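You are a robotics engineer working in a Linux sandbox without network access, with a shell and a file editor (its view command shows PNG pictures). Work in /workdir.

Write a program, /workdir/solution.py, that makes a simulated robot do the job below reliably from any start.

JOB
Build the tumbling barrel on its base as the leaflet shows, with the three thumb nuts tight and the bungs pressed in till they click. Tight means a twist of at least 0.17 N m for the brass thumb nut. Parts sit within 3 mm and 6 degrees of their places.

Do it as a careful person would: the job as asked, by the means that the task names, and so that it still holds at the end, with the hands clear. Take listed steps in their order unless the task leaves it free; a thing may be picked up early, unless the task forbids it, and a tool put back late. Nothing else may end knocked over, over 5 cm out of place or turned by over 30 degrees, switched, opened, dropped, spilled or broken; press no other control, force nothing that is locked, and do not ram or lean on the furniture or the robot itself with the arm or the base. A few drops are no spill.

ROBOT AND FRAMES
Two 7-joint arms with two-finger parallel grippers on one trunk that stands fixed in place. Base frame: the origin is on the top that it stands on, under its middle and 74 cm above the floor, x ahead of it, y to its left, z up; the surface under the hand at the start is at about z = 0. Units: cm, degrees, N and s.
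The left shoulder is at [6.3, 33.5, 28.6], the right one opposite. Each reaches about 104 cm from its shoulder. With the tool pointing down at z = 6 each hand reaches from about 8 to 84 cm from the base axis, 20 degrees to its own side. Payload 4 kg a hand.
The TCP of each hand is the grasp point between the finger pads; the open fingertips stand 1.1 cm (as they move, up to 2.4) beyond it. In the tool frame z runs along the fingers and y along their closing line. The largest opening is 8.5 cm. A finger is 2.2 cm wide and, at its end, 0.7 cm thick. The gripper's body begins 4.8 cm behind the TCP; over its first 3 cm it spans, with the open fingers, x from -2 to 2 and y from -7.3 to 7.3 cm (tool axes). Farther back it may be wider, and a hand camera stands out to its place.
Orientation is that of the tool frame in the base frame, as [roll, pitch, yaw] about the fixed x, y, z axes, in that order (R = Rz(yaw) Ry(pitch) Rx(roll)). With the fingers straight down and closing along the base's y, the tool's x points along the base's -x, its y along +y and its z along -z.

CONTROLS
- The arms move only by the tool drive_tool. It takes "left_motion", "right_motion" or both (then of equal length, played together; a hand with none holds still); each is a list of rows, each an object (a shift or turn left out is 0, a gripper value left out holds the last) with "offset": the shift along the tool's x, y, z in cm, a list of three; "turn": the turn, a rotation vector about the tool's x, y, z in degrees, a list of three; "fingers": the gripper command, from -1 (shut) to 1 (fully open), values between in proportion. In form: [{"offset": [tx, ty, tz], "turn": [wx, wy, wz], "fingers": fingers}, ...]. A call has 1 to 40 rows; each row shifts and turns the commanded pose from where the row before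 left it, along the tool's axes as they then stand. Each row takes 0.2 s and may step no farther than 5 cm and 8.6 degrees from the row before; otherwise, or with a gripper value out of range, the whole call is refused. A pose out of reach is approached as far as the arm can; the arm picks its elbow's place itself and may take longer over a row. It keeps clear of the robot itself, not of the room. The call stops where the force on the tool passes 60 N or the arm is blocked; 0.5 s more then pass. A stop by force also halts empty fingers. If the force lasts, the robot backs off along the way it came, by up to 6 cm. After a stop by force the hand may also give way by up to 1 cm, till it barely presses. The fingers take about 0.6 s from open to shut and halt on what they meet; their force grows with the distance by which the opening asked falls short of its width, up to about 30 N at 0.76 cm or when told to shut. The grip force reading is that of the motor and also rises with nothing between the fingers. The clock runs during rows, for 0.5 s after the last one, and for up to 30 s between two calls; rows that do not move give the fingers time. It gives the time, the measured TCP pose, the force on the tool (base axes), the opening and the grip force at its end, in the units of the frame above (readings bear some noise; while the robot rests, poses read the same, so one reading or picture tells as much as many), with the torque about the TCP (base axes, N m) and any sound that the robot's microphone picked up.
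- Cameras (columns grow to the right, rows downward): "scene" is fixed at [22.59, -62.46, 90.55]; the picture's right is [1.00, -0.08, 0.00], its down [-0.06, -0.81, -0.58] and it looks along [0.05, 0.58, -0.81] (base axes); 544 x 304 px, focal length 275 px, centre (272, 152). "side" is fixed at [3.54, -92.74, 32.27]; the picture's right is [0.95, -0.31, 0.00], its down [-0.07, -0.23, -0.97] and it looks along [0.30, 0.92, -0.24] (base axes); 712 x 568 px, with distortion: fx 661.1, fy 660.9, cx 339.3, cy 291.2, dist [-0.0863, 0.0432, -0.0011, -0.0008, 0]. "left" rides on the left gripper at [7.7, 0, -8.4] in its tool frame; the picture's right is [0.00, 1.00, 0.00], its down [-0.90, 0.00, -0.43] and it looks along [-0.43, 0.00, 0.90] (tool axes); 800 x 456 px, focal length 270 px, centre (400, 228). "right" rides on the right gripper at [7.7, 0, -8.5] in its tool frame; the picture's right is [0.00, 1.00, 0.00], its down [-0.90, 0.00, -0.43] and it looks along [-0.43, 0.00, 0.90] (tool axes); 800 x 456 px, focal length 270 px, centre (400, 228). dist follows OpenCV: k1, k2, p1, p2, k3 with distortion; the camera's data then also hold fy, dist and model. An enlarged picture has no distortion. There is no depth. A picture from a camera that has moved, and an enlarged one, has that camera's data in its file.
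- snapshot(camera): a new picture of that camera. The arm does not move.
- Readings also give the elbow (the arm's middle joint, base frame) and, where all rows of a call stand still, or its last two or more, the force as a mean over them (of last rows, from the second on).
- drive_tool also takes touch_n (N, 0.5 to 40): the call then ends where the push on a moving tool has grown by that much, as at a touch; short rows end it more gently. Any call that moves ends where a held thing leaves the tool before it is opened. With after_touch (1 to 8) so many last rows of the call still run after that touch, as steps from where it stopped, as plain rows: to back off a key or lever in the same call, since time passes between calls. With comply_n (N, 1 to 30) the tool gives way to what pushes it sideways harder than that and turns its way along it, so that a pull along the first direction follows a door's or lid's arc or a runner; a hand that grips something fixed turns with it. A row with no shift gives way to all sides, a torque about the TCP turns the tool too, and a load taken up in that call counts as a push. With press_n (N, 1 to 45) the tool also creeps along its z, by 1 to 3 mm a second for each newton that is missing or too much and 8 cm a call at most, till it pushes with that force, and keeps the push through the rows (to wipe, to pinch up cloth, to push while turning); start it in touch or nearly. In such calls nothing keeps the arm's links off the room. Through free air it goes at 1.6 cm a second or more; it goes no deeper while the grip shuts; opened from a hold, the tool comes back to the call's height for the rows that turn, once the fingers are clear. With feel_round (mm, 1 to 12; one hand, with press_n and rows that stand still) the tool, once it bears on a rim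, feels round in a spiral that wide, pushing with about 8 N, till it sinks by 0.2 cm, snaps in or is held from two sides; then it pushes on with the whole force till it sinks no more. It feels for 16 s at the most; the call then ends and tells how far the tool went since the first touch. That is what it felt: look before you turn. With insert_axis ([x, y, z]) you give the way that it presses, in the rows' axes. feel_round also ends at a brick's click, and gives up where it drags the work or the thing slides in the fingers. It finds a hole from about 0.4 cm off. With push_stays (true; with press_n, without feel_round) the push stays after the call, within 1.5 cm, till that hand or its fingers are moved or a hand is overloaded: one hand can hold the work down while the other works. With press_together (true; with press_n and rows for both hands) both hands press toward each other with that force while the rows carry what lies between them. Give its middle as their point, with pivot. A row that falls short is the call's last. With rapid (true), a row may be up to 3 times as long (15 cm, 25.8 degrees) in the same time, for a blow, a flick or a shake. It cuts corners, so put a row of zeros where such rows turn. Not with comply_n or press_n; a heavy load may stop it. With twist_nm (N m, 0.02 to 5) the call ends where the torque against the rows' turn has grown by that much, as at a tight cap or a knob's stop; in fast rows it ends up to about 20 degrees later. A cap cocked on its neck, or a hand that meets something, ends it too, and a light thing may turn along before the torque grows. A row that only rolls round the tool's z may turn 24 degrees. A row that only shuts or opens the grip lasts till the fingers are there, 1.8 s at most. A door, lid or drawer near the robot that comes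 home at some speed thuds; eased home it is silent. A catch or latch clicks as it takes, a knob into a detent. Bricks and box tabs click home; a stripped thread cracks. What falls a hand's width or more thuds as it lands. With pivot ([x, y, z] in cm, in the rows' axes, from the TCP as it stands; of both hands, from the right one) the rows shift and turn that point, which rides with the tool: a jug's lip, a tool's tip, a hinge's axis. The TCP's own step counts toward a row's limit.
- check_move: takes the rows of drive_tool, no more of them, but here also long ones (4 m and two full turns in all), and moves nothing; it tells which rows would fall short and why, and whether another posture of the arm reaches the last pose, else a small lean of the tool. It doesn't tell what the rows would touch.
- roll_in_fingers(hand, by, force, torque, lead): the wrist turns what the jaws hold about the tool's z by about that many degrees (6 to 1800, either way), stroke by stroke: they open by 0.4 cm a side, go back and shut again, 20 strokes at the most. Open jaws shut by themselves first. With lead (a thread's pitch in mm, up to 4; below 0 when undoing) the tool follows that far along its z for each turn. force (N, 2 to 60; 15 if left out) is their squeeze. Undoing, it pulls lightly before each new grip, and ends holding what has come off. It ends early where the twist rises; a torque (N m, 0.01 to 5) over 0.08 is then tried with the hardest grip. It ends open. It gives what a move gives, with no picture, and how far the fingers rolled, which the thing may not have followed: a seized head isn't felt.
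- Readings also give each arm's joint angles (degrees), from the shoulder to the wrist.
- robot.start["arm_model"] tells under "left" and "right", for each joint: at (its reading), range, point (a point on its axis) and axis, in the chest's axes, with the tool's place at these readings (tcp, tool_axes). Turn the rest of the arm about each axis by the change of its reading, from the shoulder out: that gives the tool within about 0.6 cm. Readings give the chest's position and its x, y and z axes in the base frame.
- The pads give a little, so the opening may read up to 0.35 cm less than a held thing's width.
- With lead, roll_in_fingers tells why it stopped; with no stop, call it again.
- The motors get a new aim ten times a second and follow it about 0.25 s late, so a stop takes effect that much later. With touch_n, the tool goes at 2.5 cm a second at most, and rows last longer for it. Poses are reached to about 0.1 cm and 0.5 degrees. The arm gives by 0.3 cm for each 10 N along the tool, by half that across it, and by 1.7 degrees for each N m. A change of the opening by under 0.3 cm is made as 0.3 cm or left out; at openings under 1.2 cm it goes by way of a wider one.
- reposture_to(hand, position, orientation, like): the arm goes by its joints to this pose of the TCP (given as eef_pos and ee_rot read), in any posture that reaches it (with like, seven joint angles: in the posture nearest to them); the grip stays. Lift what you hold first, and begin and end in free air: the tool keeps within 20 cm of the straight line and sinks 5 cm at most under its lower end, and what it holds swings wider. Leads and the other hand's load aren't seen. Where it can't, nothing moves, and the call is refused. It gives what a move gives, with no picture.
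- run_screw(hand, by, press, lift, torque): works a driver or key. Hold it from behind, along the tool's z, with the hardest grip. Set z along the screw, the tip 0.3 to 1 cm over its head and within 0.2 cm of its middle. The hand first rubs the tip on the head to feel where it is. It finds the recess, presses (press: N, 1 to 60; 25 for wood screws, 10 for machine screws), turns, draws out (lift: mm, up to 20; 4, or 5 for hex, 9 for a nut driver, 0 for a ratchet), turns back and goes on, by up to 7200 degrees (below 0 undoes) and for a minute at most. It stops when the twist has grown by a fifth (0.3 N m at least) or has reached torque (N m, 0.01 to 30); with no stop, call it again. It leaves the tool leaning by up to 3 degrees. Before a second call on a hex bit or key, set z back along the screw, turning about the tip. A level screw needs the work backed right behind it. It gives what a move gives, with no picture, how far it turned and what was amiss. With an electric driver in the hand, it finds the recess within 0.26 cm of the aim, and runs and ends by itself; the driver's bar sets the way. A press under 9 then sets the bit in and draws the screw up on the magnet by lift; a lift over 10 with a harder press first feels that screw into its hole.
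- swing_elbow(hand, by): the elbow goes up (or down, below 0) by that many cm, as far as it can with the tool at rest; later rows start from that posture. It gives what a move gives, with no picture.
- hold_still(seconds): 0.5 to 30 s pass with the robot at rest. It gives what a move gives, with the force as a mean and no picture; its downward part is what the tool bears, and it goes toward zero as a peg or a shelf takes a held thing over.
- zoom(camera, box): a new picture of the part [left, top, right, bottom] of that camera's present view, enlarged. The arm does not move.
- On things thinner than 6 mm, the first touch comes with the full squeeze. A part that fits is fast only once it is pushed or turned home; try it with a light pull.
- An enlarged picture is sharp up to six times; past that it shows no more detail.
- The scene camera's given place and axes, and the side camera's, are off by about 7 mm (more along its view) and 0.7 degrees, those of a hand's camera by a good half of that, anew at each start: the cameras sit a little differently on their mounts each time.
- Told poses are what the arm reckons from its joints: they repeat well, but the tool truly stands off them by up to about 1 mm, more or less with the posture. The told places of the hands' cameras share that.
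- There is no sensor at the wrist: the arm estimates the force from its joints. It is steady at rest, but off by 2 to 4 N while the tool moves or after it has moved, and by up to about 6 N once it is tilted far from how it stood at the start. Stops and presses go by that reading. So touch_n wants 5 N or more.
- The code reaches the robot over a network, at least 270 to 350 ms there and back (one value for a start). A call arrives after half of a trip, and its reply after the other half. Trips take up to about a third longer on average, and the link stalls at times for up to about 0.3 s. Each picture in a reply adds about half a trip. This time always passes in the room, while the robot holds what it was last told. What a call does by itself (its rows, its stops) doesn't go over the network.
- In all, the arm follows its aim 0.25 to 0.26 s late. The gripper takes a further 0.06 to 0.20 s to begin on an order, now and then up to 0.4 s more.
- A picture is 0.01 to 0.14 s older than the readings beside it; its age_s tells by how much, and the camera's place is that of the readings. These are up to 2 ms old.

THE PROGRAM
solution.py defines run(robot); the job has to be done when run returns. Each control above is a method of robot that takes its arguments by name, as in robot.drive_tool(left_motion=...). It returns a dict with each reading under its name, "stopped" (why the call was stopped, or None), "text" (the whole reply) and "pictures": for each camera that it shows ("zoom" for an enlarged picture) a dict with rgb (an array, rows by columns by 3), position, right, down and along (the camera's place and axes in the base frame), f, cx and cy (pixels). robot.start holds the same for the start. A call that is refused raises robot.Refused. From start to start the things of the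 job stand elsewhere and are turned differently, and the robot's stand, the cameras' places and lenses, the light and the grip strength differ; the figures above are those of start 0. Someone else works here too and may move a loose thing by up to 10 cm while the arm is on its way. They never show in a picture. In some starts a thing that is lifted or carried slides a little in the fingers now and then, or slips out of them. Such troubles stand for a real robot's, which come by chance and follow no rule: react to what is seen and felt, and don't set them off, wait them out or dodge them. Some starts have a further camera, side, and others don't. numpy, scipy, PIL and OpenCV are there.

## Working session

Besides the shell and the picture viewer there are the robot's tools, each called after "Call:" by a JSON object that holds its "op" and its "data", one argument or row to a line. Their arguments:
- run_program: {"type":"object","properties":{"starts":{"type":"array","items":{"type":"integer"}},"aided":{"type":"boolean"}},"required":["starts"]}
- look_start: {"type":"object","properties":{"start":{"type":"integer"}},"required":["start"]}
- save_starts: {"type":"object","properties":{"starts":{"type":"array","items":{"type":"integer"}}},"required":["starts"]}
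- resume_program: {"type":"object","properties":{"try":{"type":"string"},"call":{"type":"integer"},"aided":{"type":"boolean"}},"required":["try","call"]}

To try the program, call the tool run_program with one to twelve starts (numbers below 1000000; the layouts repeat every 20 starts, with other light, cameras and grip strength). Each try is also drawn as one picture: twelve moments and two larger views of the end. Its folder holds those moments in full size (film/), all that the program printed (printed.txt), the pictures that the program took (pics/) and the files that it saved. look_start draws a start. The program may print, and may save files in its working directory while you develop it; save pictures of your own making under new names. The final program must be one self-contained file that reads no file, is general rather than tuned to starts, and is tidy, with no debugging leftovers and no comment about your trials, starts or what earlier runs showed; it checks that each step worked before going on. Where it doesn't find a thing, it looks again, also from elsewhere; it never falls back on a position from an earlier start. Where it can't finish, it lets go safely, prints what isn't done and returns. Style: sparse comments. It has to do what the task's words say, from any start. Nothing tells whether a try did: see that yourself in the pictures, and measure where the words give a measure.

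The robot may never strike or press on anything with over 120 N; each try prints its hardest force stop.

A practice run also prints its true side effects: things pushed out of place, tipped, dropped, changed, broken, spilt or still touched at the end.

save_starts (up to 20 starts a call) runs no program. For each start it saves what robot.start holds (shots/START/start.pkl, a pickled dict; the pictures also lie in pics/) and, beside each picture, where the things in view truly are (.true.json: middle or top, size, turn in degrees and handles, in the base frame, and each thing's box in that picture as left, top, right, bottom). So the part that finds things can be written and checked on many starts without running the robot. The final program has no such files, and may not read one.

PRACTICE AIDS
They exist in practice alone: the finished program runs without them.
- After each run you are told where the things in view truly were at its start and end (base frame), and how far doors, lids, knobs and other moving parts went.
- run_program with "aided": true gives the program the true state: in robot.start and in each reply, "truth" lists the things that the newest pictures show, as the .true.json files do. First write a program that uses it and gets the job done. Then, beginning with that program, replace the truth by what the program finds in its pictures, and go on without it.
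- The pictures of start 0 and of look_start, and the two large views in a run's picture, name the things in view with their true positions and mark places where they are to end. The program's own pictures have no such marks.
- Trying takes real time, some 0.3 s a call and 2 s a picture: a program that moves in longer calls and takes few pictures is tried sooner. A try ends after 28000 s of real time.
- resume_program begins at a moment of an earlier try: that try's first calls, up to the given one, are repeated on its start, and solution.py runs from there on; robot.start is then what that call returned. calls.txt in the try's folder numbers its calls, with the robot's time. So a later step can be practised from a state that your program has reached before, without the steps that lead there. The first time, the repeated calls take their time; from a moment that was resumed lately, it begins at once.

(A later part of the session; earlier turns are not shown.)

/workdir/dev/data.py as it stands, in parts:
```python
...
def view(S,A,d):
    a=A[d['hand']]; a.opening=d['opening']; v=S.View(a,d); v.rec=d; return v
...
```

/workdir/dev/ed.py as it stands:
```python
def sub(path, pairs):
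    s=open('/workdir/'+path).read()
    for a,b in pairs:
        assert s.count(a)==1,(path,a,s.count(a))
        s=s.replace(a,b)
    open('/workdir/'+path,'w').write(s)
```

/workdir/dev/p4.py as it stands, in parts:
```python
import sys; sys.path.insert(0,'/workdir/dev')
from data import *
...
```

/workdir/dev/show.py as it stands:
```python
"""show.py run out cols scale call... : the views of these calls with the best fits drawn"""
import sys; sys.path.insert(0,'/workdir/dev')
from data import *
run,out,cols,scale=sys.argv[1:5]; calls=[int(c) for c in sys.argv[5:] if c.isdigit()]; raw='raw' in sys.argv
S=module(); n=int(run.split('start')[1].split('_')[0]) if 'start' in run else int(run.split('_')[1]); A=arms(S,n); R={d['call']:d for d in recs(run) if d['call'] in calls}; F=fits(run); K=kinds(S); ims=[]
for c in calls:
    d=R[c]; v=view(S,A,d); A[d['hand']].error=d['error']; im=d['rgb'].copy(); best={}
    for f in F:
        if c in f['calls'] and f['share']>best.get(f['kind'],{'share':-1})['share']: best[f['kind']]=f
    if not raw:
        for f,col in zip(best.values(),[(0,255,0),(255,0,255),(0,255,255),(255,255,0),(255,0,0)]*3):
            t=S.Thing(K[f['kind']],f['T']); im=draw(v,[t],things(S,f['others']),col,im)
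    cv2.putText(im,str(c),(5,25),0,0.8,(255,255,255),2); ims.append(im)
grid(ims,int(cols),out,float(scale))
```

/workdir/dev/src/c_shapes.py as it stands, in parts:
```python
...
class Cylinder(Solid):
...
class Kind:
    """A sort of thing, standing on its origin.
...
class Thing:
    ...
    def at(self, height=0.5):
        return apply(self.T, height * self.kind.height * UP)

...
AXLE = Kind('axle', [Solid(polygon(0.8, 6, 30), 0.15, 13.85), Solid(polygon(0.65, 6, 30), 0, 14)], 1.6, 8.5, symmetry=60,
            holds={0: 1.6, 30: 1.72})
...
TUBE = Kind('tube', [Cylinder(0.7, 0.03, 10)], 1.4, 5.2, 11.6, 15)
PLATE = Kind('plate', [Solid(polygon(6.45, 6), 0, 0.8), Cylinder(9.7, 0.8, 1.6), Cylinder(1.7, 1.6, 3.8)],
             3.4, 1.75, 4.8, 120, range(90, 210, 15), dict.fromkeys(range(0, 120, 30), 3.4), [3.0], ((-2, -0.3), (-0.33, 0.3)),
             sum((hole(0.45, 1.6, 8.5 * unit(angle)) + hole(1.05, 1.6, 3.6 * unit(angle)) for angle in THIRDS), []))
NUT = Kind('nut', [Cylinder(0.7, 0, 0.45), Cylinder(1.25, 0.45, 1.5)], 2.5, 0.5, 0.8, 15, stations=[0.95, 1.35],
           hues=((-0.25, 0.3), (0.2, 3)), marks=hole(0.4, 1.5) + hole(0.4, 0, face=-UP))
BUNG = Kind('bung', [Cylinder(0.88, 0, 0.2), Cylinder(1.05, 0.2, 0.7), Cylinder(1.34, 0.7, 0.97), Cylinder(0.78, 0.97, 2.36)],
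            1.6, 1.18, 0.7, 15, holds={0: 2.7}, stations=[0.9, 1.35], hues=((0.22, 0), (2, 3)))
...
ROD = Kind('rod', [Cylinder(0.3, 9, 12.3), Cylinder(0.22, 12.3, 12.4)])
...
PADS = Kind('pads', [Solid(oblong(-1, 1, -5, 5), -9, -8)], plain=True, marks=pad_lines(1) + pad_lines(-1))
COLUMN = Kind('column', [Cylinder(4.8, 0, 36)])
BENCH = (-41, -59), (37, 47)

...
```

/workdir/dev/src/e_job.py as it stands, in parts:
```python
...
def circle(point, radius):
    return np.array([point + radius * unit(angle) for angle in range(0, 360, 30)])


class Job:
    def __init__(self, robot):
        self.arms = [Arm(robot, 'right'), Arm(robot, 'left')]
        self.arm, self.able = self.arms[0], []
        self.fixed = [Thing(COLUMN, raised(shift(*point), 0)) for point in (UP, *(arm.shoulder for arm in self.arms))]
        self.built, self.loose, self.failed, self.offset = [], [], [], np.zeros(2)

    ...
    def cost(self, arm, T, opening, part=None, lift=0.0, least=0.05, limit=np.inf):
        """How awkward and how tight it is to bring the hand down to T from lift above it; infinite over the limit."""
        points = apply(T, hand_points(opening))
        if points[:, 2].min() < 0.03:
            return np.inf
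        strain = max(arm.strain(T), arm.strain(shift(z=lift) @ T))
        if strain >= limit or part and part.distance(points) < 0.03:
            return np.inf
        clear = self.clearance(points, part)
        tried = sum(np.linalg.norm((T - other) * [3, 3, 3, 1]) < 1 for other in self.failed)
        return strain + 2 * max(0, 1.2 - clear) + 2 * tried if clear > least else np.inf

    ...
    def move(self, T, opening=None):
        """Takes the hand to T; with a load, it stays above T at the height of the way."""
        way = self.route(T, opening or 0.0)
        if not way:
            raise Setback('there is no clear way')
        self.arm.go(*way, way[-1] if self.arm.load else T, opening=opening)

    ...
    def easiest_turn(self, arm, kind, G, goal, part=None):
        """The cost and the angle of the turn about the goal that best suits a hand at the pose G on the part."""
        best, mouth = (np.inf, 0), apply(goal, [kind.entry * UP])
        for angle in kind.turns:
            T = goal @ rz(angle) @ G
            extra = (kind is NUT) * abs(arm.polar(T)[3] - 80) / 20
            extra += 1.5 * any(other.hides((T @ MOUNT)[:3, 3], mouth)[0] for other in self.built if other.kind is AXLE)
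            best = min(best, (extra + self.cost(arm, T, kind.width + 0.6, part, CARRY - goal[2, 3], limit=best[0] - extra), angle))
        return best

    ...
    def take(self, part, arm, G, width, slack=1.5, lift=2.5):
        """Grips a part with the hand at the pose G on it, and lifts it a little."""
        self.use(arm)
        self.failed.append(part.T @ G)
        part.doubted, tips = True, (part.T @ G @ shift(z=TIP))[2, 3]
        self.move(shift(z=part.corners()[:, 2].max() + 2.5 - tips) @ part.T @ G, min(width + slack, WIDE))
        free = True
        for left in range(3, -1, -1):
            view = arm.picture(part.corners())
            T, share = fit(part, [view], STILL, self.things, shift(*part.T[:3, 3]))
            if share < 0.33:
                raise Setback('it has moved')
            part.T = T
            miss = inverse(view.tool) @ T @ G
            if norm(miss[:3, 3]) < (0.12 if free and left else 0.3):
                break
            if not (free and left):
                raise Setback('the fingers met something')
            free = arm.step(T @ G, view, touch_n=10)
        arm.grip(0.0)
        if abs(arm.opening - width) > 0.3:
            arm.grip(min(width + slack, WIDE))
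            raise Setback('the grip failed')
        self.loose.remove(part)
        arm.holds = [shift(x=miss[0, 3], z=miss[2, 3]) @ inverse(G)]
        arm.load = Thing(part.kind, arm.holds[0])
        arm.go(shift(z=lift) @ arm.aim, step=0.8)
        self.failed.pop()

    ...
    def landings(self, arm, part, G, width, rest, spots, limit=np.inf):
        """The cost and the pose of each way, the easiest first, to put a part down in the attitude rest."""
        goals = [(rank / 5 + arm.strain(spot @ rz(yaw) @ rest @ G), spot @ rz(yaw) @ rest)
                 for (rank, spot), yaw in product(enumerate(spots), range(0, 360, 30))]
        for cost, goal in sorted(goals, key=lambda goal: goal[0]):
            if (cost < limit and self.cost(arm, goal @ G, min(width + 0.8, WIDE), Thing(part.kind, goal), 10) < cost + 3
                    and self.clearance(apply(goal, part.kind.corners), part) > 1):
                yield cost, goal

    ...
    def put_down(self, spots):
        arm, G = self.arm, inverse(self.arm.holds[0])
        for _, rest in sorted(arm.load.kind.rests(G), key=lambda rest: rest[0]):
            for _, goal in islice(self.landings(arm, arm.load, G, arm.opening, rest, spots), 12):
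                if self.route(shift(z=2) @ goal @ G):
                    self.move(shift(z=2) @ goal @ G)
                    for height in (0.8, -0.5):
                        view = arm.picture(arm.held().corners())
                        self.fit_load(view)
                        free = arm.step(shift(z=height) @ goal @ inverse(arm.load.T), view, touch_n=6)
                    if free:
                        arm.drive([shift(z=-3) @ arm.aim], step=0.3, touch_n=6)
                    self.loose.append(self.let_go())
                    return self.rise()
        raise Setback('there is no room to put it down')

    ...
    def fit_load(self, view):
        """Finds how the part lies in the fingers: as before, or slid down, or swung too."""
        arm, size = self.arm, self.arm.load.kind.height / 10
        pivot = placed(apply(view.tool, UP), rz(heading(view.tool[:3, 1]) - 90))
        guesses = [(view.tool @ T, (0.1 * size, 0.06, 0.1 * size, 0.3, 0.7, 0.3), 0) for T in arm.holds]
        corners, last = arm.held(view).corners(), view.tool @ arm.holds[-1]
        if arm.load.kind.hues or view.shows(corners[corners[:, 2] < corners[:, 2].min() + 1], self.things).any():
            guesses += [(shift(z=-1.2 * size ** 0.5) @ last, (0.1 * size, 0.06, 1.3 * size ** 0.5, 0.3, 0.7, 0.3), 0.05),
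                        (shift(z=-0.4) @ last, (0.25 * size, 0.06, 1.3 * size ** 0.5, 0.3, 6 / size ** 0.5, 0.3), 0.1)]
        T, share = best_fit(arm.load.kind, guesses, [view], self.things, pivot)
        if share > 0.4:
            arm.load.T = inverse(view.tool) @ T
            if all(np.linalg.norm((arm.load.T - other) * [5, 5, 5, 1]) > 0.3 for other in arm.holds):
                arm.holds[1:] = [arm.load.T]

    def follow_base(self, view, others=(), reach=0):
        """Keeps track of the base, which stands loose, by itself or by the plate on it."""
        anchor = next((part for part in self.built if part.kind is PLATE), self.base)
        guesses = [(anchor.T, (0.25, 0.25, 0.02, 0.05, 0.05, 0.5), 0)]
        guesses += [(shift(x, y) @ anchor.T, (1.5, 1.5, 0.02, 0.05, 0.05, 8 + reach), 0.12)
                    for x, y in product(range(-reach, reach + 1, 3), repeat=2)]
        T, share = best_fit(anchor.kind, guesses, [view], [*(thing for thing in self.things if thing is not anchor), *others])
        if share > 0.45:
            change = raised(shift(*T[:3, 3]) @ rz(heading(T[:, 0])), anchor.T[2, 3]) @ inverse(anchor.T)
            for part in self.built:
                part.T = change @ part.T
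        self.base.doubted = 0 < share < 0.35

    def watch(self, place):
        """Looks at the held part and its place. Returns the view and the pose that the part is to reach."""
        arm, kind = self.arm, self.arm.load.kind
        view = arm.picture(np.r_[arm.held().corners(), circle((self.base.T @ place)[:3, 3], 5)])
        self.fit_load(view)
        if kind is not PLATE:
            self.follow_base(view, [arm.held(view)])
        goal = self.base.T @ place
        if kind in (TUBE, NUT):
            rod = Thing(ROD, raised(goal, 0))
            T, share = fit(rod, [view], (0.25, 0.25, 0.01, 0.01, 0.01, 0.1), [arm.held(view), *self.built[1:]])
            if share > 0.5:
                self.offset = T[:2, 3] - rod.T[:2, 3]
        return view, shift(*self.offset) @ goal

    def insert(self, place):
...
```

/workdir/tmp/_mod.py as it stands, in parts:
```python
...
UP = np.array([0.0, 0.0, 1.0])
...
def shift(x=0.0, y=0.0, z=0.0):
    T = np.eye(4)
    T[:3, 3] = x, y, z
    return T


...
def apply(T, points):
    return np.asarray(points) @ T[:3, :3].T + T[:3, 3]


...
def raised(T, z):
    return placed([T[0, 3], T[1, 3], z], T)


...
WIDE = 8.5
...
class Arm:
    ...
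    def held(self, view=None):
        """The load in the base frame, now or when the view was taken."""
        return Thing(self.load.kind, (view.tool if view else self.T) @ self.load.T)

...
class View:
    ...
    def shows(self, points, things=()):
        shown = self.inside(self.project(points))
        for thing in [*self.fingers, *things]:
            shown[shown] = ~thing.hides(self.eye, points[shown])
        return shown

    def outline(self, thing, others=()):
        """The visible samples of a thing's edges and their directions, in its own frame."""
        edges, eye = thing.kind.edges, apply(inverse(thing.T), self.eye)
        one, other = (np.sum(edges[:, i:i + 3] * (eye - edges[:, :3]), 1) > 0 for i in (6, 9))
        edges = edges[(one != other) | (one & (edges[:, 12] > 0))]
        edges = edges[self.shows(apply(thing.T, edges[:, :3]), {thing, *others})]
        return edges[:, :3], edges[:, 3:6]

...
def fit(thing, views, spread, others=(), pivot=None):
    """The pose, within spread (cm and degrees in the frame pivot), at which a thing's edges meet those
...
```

View /workdir/tmp/a.png

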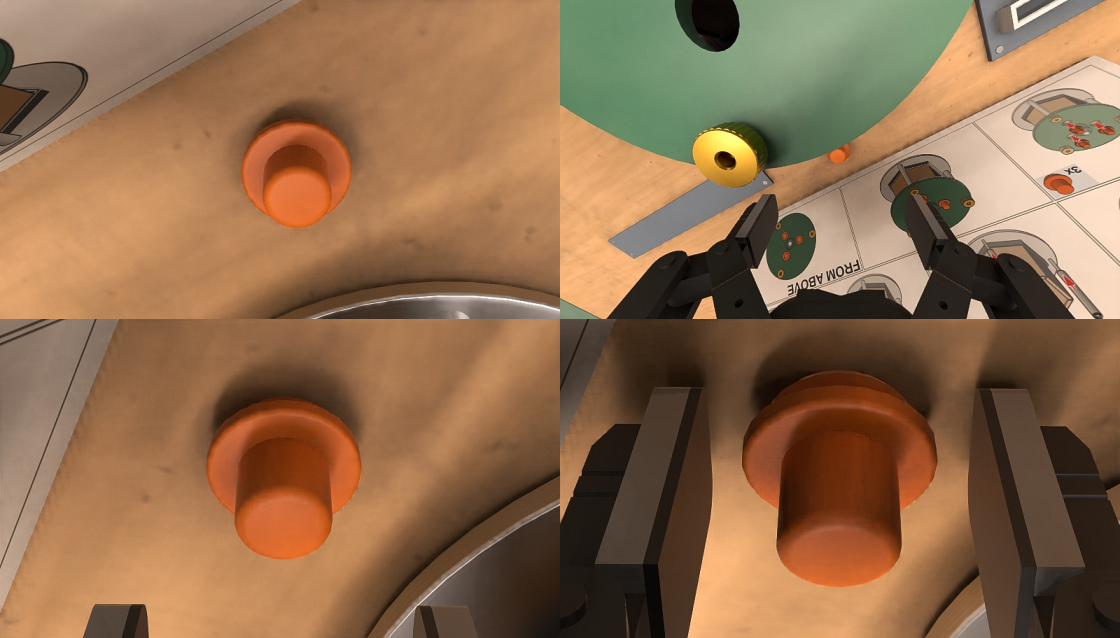

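```bash
cd /workdir; L=$(grep -n 'does not go in' runs/027_start59/log.txt | head -1 | cut -d: -f1); M=$(head -$L runs/027_start59/log.txt | grep -n '=====' | tail -1 | cut -d: -f1); echo $M $L; sed -n "$M,$((M+52))p" runs/027_start59/log.txt | cut -c1-190
```

```text
152 266
===== mount vane [-0.   -3.24  0.8 ] yaw -90.0 lean 0.0 cpu 20
> take vane [26.49 17.51  0.56] yaw 89.9 lean 0.0 left [-0.   -0.    8.43] yaw 180.0 lean 180.0  cpu 20
  #107 230 l drive 10  [26.3  17.4  15.29] [179.9  -0.1 -90.1] F [ 0.7 -0.1  0.3] op 2.0 q [ 26   8 -12 132   2  40  50]  
  #108 231 l drive 1  [26.52 17.48 15.29] [179.8   0.  -90. ] F [ 0.5 -0.1 -0.7] op 2.0 q [ 26   8 -12 132   2  40  50]  
    fit [109] take vane 0.80 [26.51 17.42  0.56] yaw 89.8 lean 0.1 moved [ 0.02 -0.09 -0.  ] ERR [-0.   -0.08 -0.04] tilt 0
  #110 236 l drive 14 {'touch_n': 10} [26.39 17.46  8.89] [-180.     0.2  -90.4] F [-0.2 -0.9  1.3] op 2.0 q [ 29  18 -10 138   8  24  44]  
    fit [111] take vane 0.72 [26.49 17.43  0.56] yaw 89.8 lean 0.2 moved [-0.01  0.01 -0.  ] ERR [-0.02 -0.07 -0.04] tilt 0
  #112 238 l drive 1  [26.43 17.44  8.92] [-179.9    0.2  -90.3] F [-0.2 -1.   1.3] op 0.49 q [ 29  18 -10 138   8  24  44]  
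  #113 240 l drive 4  [26.47 17.41 11.46] [-179.8    0.1  -90.3] F [ 0.5 -0.2 -1.5] op 0.49 q [ 27  14 -12 136   6  31  46]  
> insert [-0.   -3.24  0.8 ] yaw -90.0 lean 0.0 cpu 21
  #114 244 l drive 13  [ 36.47 -14.06  27.31] [-179.9    0.1  -90.3] F [0.2 0.7 0.1] op 0.49 q [ 50  37 -15  61   9  83  27]  
    best [115] watch vane 0.68 [0.68 0.65 0.75] [ 36.55 -13.96  18.92] yaw 89.6 lean 0.3 moved [ 0.03  0.07 -0.04] ERR [-0.08 -0.07 -0.08] tilt 0
    best [115] watch base 0.62 [0.62 0.62] [ 36.46 -10.    -0.02] yaw 0.0 lean 0.0 moved [-0.02  0.01 -0.02] 
  watch off [ 0.09 -0.72 18.12] rot [ 0.05 -0.32 -0.46]
  #116 251 l drive 29 {'touch_n': 10} [ 36.32 -14.03  13.62] [179.7   0.2 -89.6] F [ 0.4  0.2 -0.6] op 0.49 q [ 49  44 -14  75  11  62  25]  
    best [117] watch vane 0.72 [0.61 0.56 0.72] [ 36.32 -14.51   5.39] yaw 90.2 lean 2.3 moved [-0.01 -0.44  0.12] ERR [-0.06 -0.31  0.09] tilt 0
    best [117] watch base 0.72 [0.72 0.72] [ 36.46 -10.01  -0.02] yaw -0.0 lean 0.0 moved [-0.   -0.01 -0.02] 
  watch off [-0.13 -1.26  4.59] rot [-2.3   0.28  0.25]
  #118 255 l drive 8 {'touch_n': 10} [ 36.44 -13.17  11.  ] [-179.9    2.4  -90. ] F [-0.6 -1.4  0.4] op 0.49 q [ 50  46 -13  77  12  61  24]  
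    best [119] watch vane 0.69 [0.6  0.69 0.69 0.76] [ 36.46 -13.33   2.76] yaw 89.7 lean 0.1 moved [-0.03 -0.48  0.12] ERR [-0.04 -0.32  0.06] tilt 2
    best [119] watch base 0.75 [0.75 0.75] [ 36.45 -10.02  -0.02] yaw -0.0 lean 0.0 moved [-0.   -0.01 -0.02] 
  watch off [ 0.01 -0.08  1.96] rot [-0.11 -0.06 -0.24]
  #120 258 l drive 7 {'touch_n': 10} [ 36.45 -13.17  10.41] [179.8   2.3 -89.6] F [-1.1 -2.2 -0.3] op 0.49 q [ 50  46 -13  77  12  60  24] ['stopped in row 6 (left hand): the force on the to
> settle [-0.   -3.24  0.8 ] yaw 90.0 lean 0.0 cpu 23
    best [121] watch vane 0.74 [0.65 0.74 0.72 0.76] [ 36.43 -13.41   2.21] yaw 90.2 lean 0.5 moved [-0.04 -0.57  0.15] ERR [-0.04 -0.39  0.11] tilt 2
    best [121] watch base 0.74 [0.74 0.74] [ 36.45 -10.01  -0.02] yaw -0.1 lean 0.0 moved [-0.    0.01 -0.02] 
  watch off [-0.02 -0.17  1.41] rot [-0.3   0.36  0.32]
    best [122] watch vane 0.71 [0.61 0.71 0.7  0.74] [ 36.43 -13.42   2.22] yaw 90.2 lean 0.5 moved [-0.03 -0.57  0.16] ERR [-0.04 -0.39  0.12] tilt 2
    best [122] watch base 0.75 [0.75 0.75] [ 36.45 -10.    -0.02] yaw -0.1 lean 0.0 moved [ 0.    0.01 -0.02] 
  watch off [-0.02 -0.18  1.42] rot [-0.35  0.33  0.33]
  #123 262 l drive 3 {'touch_n': 10} [ 36.4  -13.09  11.01] [-179.8    2.2  -90.1] F [ 0.2 -3.2 -0.6] op 0.49 q [ 50  46 -13  77  12  61  24]  
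    best [124] watch vane 0.70 [0.62 0.7  0.7  0.76] [ 36.45 -13.16   2.74] yaw 89.7 lean 0.2 moved [-0.02 -0.37  0.09] ERR [-0.06 -0.27  0.04] tilt 2
    best [124] watch base 0.75 [0.75 0.75] [ 36.47 -10.    -0.02] yaw -0.1 lean 0.0 moved [ 0.01 -0.   -0.02] 
  watch off [-0.01  0.08  1.94] rot [ 0.12 -0.13 -0.22]
  #125 265 l drive 7 {'touch_n': 10} [ 36.45 -13.11  10.45] [-179.9    2.2  -89.7] F [ 0.  -2.7  0.7] op 0.49 q [ 50  46 -13  77  12  60  24] ['stopped in row 5 (left hand): the force on the
> settle [-0.   -3.24  0.8 ] yaw 90.0 lean 0.0 cpu 24
    best [126] watch vane 0.71 [0.66 0.71 0.7  0.74] [ 36.5  -13.36   2.21] yaw 90.1 lean 0.4 moved [-0.03 -0.5   0.14] ERR [-0.1  -0.43  0.11] tilt 2
    best [126] watch base 0.75 [0.75 0.75] [ 36.47 -10.03  -0.02] yaw -0.1 lean 0.0 moved [-0.   -0.03 -0.02] 
  watch off [ 0.04 -0.09  1.41] rot [-0.35 -0.04  0.18]
    best [127] watch vane 0.70 [0.66 0.7  0.7  0.74] [ 36.5  -13.35   2.19] yaw 90.1 lean 0.3 moved [-0.02 -0.5   0.13] ERR [-0.1  -0.42  0.09] tilt 2
    best [127] watch base 0.73 [0.73 0.73] [ 36.47 -10.03  -0.03] yaw -0.1 lean 0.0 moved [ 0.   -0.   -0.03] 
  watch off [ 0.04 -0.08  1.39] rot [-0.33 -0.06  0.16]
  #128 268 l drive 3 {'touch_n': 10} [ 36.41 -13.13  10.99] [-180.     2.6  -89.7] F [ 0.7 -3.6 -1.2] op 0.49 q [ 50  46 -13  76  12  61  24]  
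    best [129] watch vane 0.70 [0.6  0.7  0.61 0.77] [ 36.42 -13.27   2.75] yaw 90.0 lean 0.0 moved [-0.02 -0.49  0.12] ERR [-0.08 -0.38  0.05] tilt 2
    best [129] watch base 0.74 [0.74 0.74] [ 36.45 -10.01  -0.03] yaw -0.1 lean 0.0 moved [-0.02  0.02 -0.03] 
  watch off [-0.02 -0.03  1.95] rot [ 0.04 -0.01  0.14]
  #130 272 l drive 7 {'touch_n': 10} [ 36.49 -13.18  10.41] [-180.     2.7  -89.7] F [ 0.3 -1.8  1.2] op 0.49 q [ 50  46 -13  76  12  61  24] ['stopped in row 5 (left hand): the force on the
> settle [-0.   -3.24  0.8 ] yaw 90.0 lean 0.0 cpu 26
    best [131] watch vane 0.71 [0.6  0.71 0.63 0.72] [ 36.49 -13.43   2.2 ] yaw 90.1 lean 0.1 moved [-0.03 -0.58  0.16] ERR [-0.1  -0.42  0.1 ] tilt 3
    best [131] watch base 0.72 [0.72 0.72] [ 36.46 -10.03  -0.03] yaw -0.1 lean 0.0 moved [ 0.01 -0.02 -0.03] 
  watch off [ 0.04 -0.16  1.4 ] rot [-0.12  0.08  0.17]
    best [132] watch vane 0.73 [0.64 0.73 0.62 0.75] [ 36.48 -13.42   2.18] yaw 90.1 lean 0.1 moved [-0.03 -0.57  0.15] ERR [-0.11 -0.41  0.08] tilt 3
    best [132] watch base 0.71 [0.71 0.7 ] [ 36.45 -10.02  -0.03] yaw -0.0 lean 0.0 moved [-0.    0.01 -0.03] 
```

```bash
cd /workdir; python3 dev/show.py 027_start59 a.png 2 0.9 115 117 119 121; sed -n 266,330p runs/027_start59/log.txt | grep -v '^  #' | cut -c1-170 | head -20
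```

```text
!!! insert Setback it does not go in
> insert [-0.   -3.24  0.8 ] yaw -90.0 lean 0.0 cpu 35
    best [162] watch vane 0.70 [0.7  0.69 0.69 0.77] [ 36.62 -13.41  19.04] yaw 90.1 lean 3.0 moved [ 0.03  0.07 -0.02] ERR [-0.03 -0.07 -0.07] tilt 3
    best [162] watch base 0.60 [0.6 0.6] [36.49 -9.99 -0.02] yaw -0.0 lean 0.0 moved [ 0.04  0.02 -0.02] 
  watch off [ 0.13 -0.19 18.24] rot [ 2.98 -0.56  0.12]
    best [164] watch vane 0.74 [0.66 0.74 0.73 0.75] [ 36.34 -14.5    5.43] yaw 89.9 lean 2.5 moved [-0.01 -0.47  0.13] ERR [-0.12 -0.39  0.02] tilt 0
    best [164] watch base 0.72 [0.72 0.71] [ 36.45 -10.01  -0.02] yaw -0.0 lean 0.0 moved [-0.04 -0.02 -0.02] 
  watch off [-0.11 -1.25  4.63] rot [-2.46  0.47 -0.07]
    best [166] watch vane 0.67 [0.62 0.67 0.67 0.74] [ 36.47 -13.21   2.78] yaw 90.0 lean 0.3 moved [-0.02 -0.44  0.11] ERR [-0.05 -0.31  0.08] tilt 2
    best [166] watch base 0.74 [0.74 0.74] [ 36.43 -10.    -0.02] yaw -0.1 lean 0.0 moved [-0.02  0.01 -0.02] 
  watch off [0.04 0.03 1.98] rot [-0.07 -0.26  0.04]
> settle [-0.   -3.24  0.8 ] yaw 90.0 lean 0.0 cpu 37
    best [168] watch vane 0.72 [0.65 0.72 0.71 0.74] [ 36.43 -13.34   2.2 ] yaw 90.1 lean 0.4 moved [-0.04 -0.54  0.14] ERR [-0.04 -0.36  0.1 ] tilt 3
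    best [168] watch base 0.75 [0.75 0.75] [36.47 -9.99 -0.02] yaw -0.1 lean 0.0 moved [ 0.04  0.01 -0.02] 
  watch off [-0.04 -0.12  1.4 ] rot [0.21 0.32 0.19]
    best [169] watch vane 0.73 [0.66 0.73 0.73 0.76] [ 36.43 -13.38   2.2 ] yaw 90.0 lean 0.3 moved [-0.04 -0.58  0.15] ERR [-0.04 -0.38  0.1 ] tilt 3
    best [169] watch base 0.74 [0.74 0.74] [36.47 -9.99 -0.02] yaw -0.1 lean 0.0 moved [-0.01 -0.   -0.02] 
  watch off [-0.03 -0.16  1.4 ] rot [0.01 0.32 0.13]
    best [171] watch vane 0.65 [0.58 0.65 0.65 0.72] [ 36.44 -13.22   2.78] yaw 89.9 lean 0.1 moved [-0.03 -0.45  0.12] ERR [-0.06 -0.32  0.08] tilt 2
    best [171] watch base 0.73 [0.73 0.73] [ 36.45 -10.    -0.03] yaw -0.1 lean 0.0 moved [-0.02 -0.01 -0.03] 
```

View /workdir/tmp/a.png

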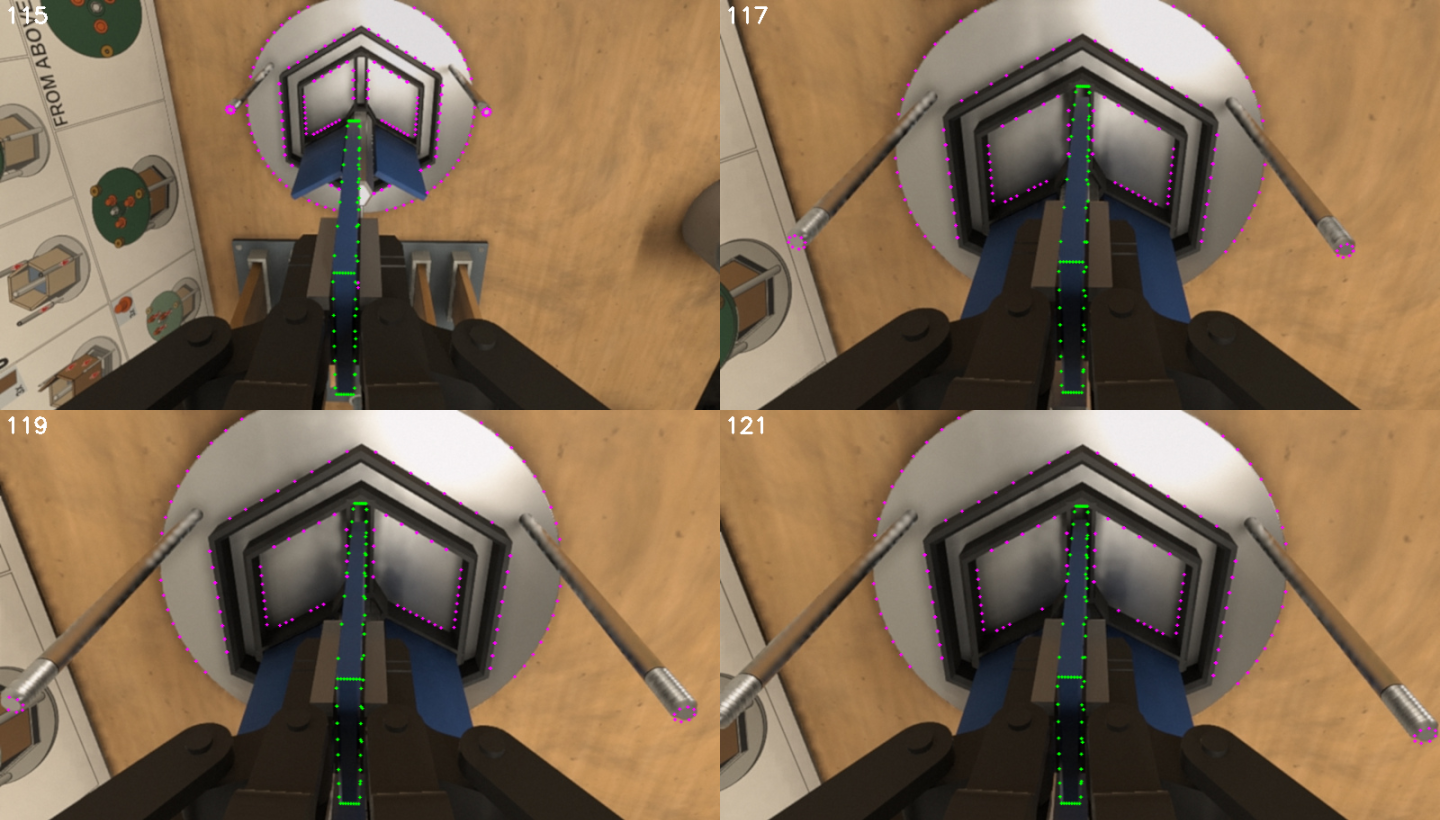

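```bash
cd /workdir; cat > dev/s1.py <<'E'
import re,glob,numpy as np,collections
np.set_printoptions(suppress=True,precision=2,linewidth=200)
D=collections.defaultdict(list)
for f in sorted(glob.glob('/workdir/runs/02[5-9]_*/log.txt')):
    for l in open(f):
        m=re.match(r'\s+best \[(\d+)\] (watch|put_down) (axle|vane|stave|tube|plate|nut|bung) ([\d.]+) \[([^\]]*)\].*moved \[([^\]]*)\](?: ERR \[([^\]]*)\])?',l)
        if m:
            sh=np.array(m[5].split(),float); mv=np.array(m[6].split(),float); er=np.array(m[7].split(),float) if m[7] else np.zeros(3)
            if len(sh)>=3: D[m[3]].append((f.split('/')[3],int(m[1]),sh,mv,er))
for k,v in D.items():
    g=np.array([[s[:-2].max(),s[-2]-s[:-2].max(),s[-1]-s[:-1].max()] for _,_,s,_,_ in v])
    print(k,len(v),'share pct',np.percentile(g[:,0],[1,10,50]),'slide gain',np.percentile(g[:,1],[50,90,97,99]),'swing gain',np.percentile(g[:,2],[50,90,97,99]))
    for (r,c,s,mv,er),gg in zip(v,g):
        if (gg[1]>0.05 or gg[2]>0.1) and r!='027_start59': print('   ',r,c,s,'moved',mv,'err',er)
E
python3 dev/s1.py
```

```text
axle 24 share pct [0.37 0.66 0.73] slide gain [-0.23 -0.04  0.12  0.21] swing gain [0.01 0.02 0.03 0.03]
    027_start62 31 [0.29 0.55 0.48] moved [ 0.12  0.14 -3.21] err [0.   0.11 0.22]
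vane 112 share pct [0.5  0.65 0.72] slide gain [0.   0.02 0.04 0.16] swing gain [0.02 0.07 0.08 0.1 ]
    027_start62 95 [0.47 0.67 0.64] moved [ 0.    0.01 -0.46] err [-0.07  0.1  -0.1 ]
    027_start69 63 [0.5  0.67 0.72] moved [ 0.    0.03 -0.52] err [ 0.01  0.02 -0.17]
stave 144 share pct [0.55 0.65 0.74] slide gain [0.   0.02 0.05 0.13] swing gain [0.   0.04 0.06 0.08]
    027_start58 136 [0.74 0.79 0.79] moved [ 0.    0.05 -0.1 ] err [ 0.03  0.   -0.07]
    027_start60 147 [0.62 0.72 0.72] moved [-0.09  0.05 -0.58] err [ 0.02 -0.   -0.16]
    027_start60 231 [0.61 0.8  0.8 ] moved [ 0.08  0.05 -0.69] err [-0.06 -0.   -0.01]
    027_start62 197 [0.54 0.7  0.7 ] moved [-0.1   0.04 -0.54] err [-0.07 -0.06 -0.05]
    027_start64 233 [0.6  0.67 0.69] moved [-0.19 -0.14 -0.11] err [-0.01 -0.06 -0.09]
tube 75 share pct [0.63 0.69 0.77] slide gain [-0.14 -0.01  0.02  0.05] swing gain [0.04 0.09 0.1  0.11]
    027_start62 281 [0.61 0.72 0.82] moved [-0.08  0.04 -0.6 ] err [-0.13  0.07 -0.24]
    027_start64 290 [0.69 0.68 0.82] moved [-0.13  0.08 -0.17] err [-0.13 -0.03 -0.2 ]
plate 30 share pct [0.31 0.49 0.63] slide gain [0.   0.03 0.19 0.25] swing gain [0.   0.01 0.01 0.02]
    027_start62 304 [0.25 0.53 0.53] moved [ 0.03  0.08 -0.55] err [-0.11 -0.08 -0.08]
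    027_start62 310 [0.39 0.48 0.66 0.67] moved [ 0.03  0.1  -0.37] err [-0.14  0.02  0.  ]
nut 58 share pct [0.64 0.68 0.73] slide gain [0.   0.03 0.06 0.1 ] swing gain [0.02 0.05 0.05 0.05]
    027_start58 386 [0.7 0.8 0.8] moved [ 0.02  0.   -0.06] err [0.06 0.1  0.02]
    027_start58 388 [0.71 0.82 0.82] moved [ 0.02  0.   -0.05] err [ 0.06  0.1  -0.07]
    027_start62 409 [0.69 0.74 0.74] moved [-0.02 -0.02  0.01] err [0. 0. 0.]
    027_start62 411 [0.71 0.76 0.78] moved [-0.02 -0.03  0.01] err [0. 0. 0.]
bung 83 share pct [0.54 0.6  0.66] slide gain [0.   0.04 0.06 0.07] swing gain [0.   0.05 0.06 0.11]
    027_start58 581 [0.6  0.66 0.65] moved [-0.01 -0.02  0.05] err [0. 0. 0.]
    027_start62 438 [0.61 0.66 0.66] moved [-0.04  0.01  0.01] err [0. 0. 0.]
    027_start62 574 [0.44 0.57 0.76] moved [-0.12 -0.07 -0.36] err [0. 0. 0.]
    027_start62 576 [0.49 0.75 0.81 0.8 ] moved [-0.11 -0.07 -0.47] err [0. 0. 0.]
```

```bash
cd /workdir; cp -r dev/src bak/src3; cat dev/ed.py; cat > tmp/e1.py <<'E'
import sys; sys.path.insert(0,'/workdir/dev')
from ed import sub
sub('/workdir/dev/src/c_shapes.py',[
("COLUMN = Kind('column', [Cylinder(4.8, 0, 36)])\n","MAST = Kind('mast', [Cylinder(4.8, 0, 36)])\nSHOULDER = Kind('shoulder', [Cylinder(7, 0, 70)])\n")])
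sub('/workdir/dev/src/e_job.py',[
("        self.fixed = [Thing(COLUMN, raised(shift(*point), 0)) for point in (UP, *(arm.shoulder for arm in self.arms))]\n",
 "        self.fixed = [Thing(MAST, shift())] + [Thing(SHOULDER, raised(shift(*arm.shoulder), 0)) for arm in self.arms]\n"),
("strain + 2 * max(0, 1.2 - clear) + 2 * tried","strain + 2 * max(0, 1.2 - clear) + 3 * tried"),
("best, mouth = (np.inf, 0), apply(goal, [kind.entry * UP])","best, seat = (np.inf, 0), apply(goal, [1.4 * UP])"),
("mouth)[0] for other in self.built if other.kind is AXLE)","seat)[0] for other in self.built[1:] if kind is not PLATE)"),
("        if abs(arm.opening - width) > 0.3:\n","        if not (BUNG.width if part.kind is BUNG else width) - 0.3 < arm.opening < width + 0.3:\n"),
("""            if (cost < limit and self.cost(arm, goal @ G, min(width + 0.8, WIDE), Thing(part.kind, goal), 10) < cost + 3
""","""            above = Thing(part.kind, shift(z=0.4) @ goal)
            if (cost < limit and self.cost(arm, above.T @ G, min(width + 0.8, WIDE), above, 10) < cost + 3
"""),
("""                    self.move(shift(z=2) @ goal @ G)
""","""                    self.failed.append(shift(z=0.4) @ goal @ G)
                    self.move(shift(z=2) @ goal @ G)
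"""),
("6 / size ** 0.5, 0.3), 0.1)]","6 / size ** 0.5, 0.3), 0.2)]"),
("""        guesses = [(anchor.T, (0.25, 0.25, 0.02, 0.05, 0.05, 0.5), 0)]
""","""        others = [*(thing for thing in self.things if thing is not anchor), *others]
        if len(view.outline(anchor, others)[0]) < 50:
            return
        guesses = [(anchor.T, (0.25, 0.25, 0.02, 0.05, 0.05, 0.5), 0)]
"""),
("[view], [*(thing for thing in self.things if thing is not anchor), *others])","[view], others)"),
("""        if kind in (TUBE, NUT):
            rod = Thing(ROD, raised(goal, 0))
            T, share = fit(rod, [view], (0.25, 0.25, 0.01, 0.01, 0.01, 0.1), [arm.held(view), *self.built[1:]])
""","""        rod, others = Thing(ROD, raised(goal, 0)), [arm.held(view), *self.built[1:]]
        if kind in (TUBE, NUT) and view.shows(circle(rod.at(1), 0.3), others).all():
            T, share = fit(rod, [view], (0.25, 0.25, 0.01, 0.01, 0.01, 0.1), others)
"""),
])
E
python3 tmp/e1.py; grep -n 'COLUMN' -r dev/*.py dev/src; grep -h 'watch rod' runs/027_*/log.txt | awk '{print $5}' | sort -n | uniq -c | tr '\n' ' '
```

```text
def sub(path, pairs):
    s=open('/workdir/'+path).read()
    for a,b in pairs:
        assert s.count(a)==1,(path,a,s.count(a))
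        s=s.replace(a,b)
    open('/workdir/'+path,'w').write(s)
dev/x2.py:49:    job.things = [job.base, job.rack, Thing(LEAFLET, job.base.T @ shift(16.3) @ rx(90))] + [Thing(COLUMN, raised(shift(*a.shoulder), 0)) for a in job.arms] + job.parts
dev/x3.py:49:    job.things = [job.base, job.rack, Thing(LEAFLET, job.base.T @ shift(16.3) @ rx(90))] + [Thing(COLUMN, raised(shift(*a.shoulder), 0)) for a in job.arms] + job.parts
dev/x4.py:49:    job.things = [job.base, job.rack, Thing(LEAFLET, job.base.T @ shift(16.3) @ rx(90))] + [Thing(COLUMN, raised(shift(*a.shoulder), 0)) for a in job.arms] + job.parts
dev/src/c_shapes.py:197:COLUMN = Kind('column', [Cylinder(4.8, 0, 36)])
dev/src/e_job.py:20:        self.fixed = [Thing(COLUMN, raised(shift(*point), 0)) for point in (UP, *(arm.shoulder for arm in self.arms))]
     45 0.00       1 0.34       1 0.37       1 0.39       1 0.40       1 0.41       2 0.43       1 0.45       1 0.46       4 0.47       2 0.48       2 0.49       6 0.50       5 0.51       1 0.52       1 0.53       8 0.54       8 0.55       4 0.56       7 0.57       4 0.58       5 0.59       6 0.60       4 0.61       3 0.62       2 0.63       2 0.64       2 0.66       1 0.68       1 0.72 Traceback (most recent call last):
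  File "/workdir/tmp/e1.py", line 3, in <module>
    sub('/workdir/dev/src/c_shapes.py',[
    ~~~^^^^^^^^^^^^^^^^^^^^^^^^^^^^^^^^^
    ("COLUMN = Kind('column', [Cylinder(4.8, 0, 36)])\n","MAST = Kind('mast', [Cylinder(4.8, 0, 36)])\nSHOULDER = Kind('shoulder', [Cylinder(7, 0, 70)])\n")])
    ^^^^^^^^^^^^^^^^^^^^^^^^^^^^^^^^^^^^^^^^^^^^^^^^^^^^^^^^^^^^^^^^^^^^^^^^^^^^^^^^^^^^^^^^^^^^^^^^^^^^^^^^^^^^^^^^^^^^^^^^^^^^^^^^^^^^^^^^^^^^^^^^^^^^^^^^^^
  File "/workdir/dev/ed.py", line 2, in sub
    s=open('/workdir/'+path).read()
      ~~~~^^^^^^^^^^^^^^^^^^
FileNotFoundError: [Errno 2] No such file or directory: '/workdir//workdir/dev/src/c_shapes.py'
```

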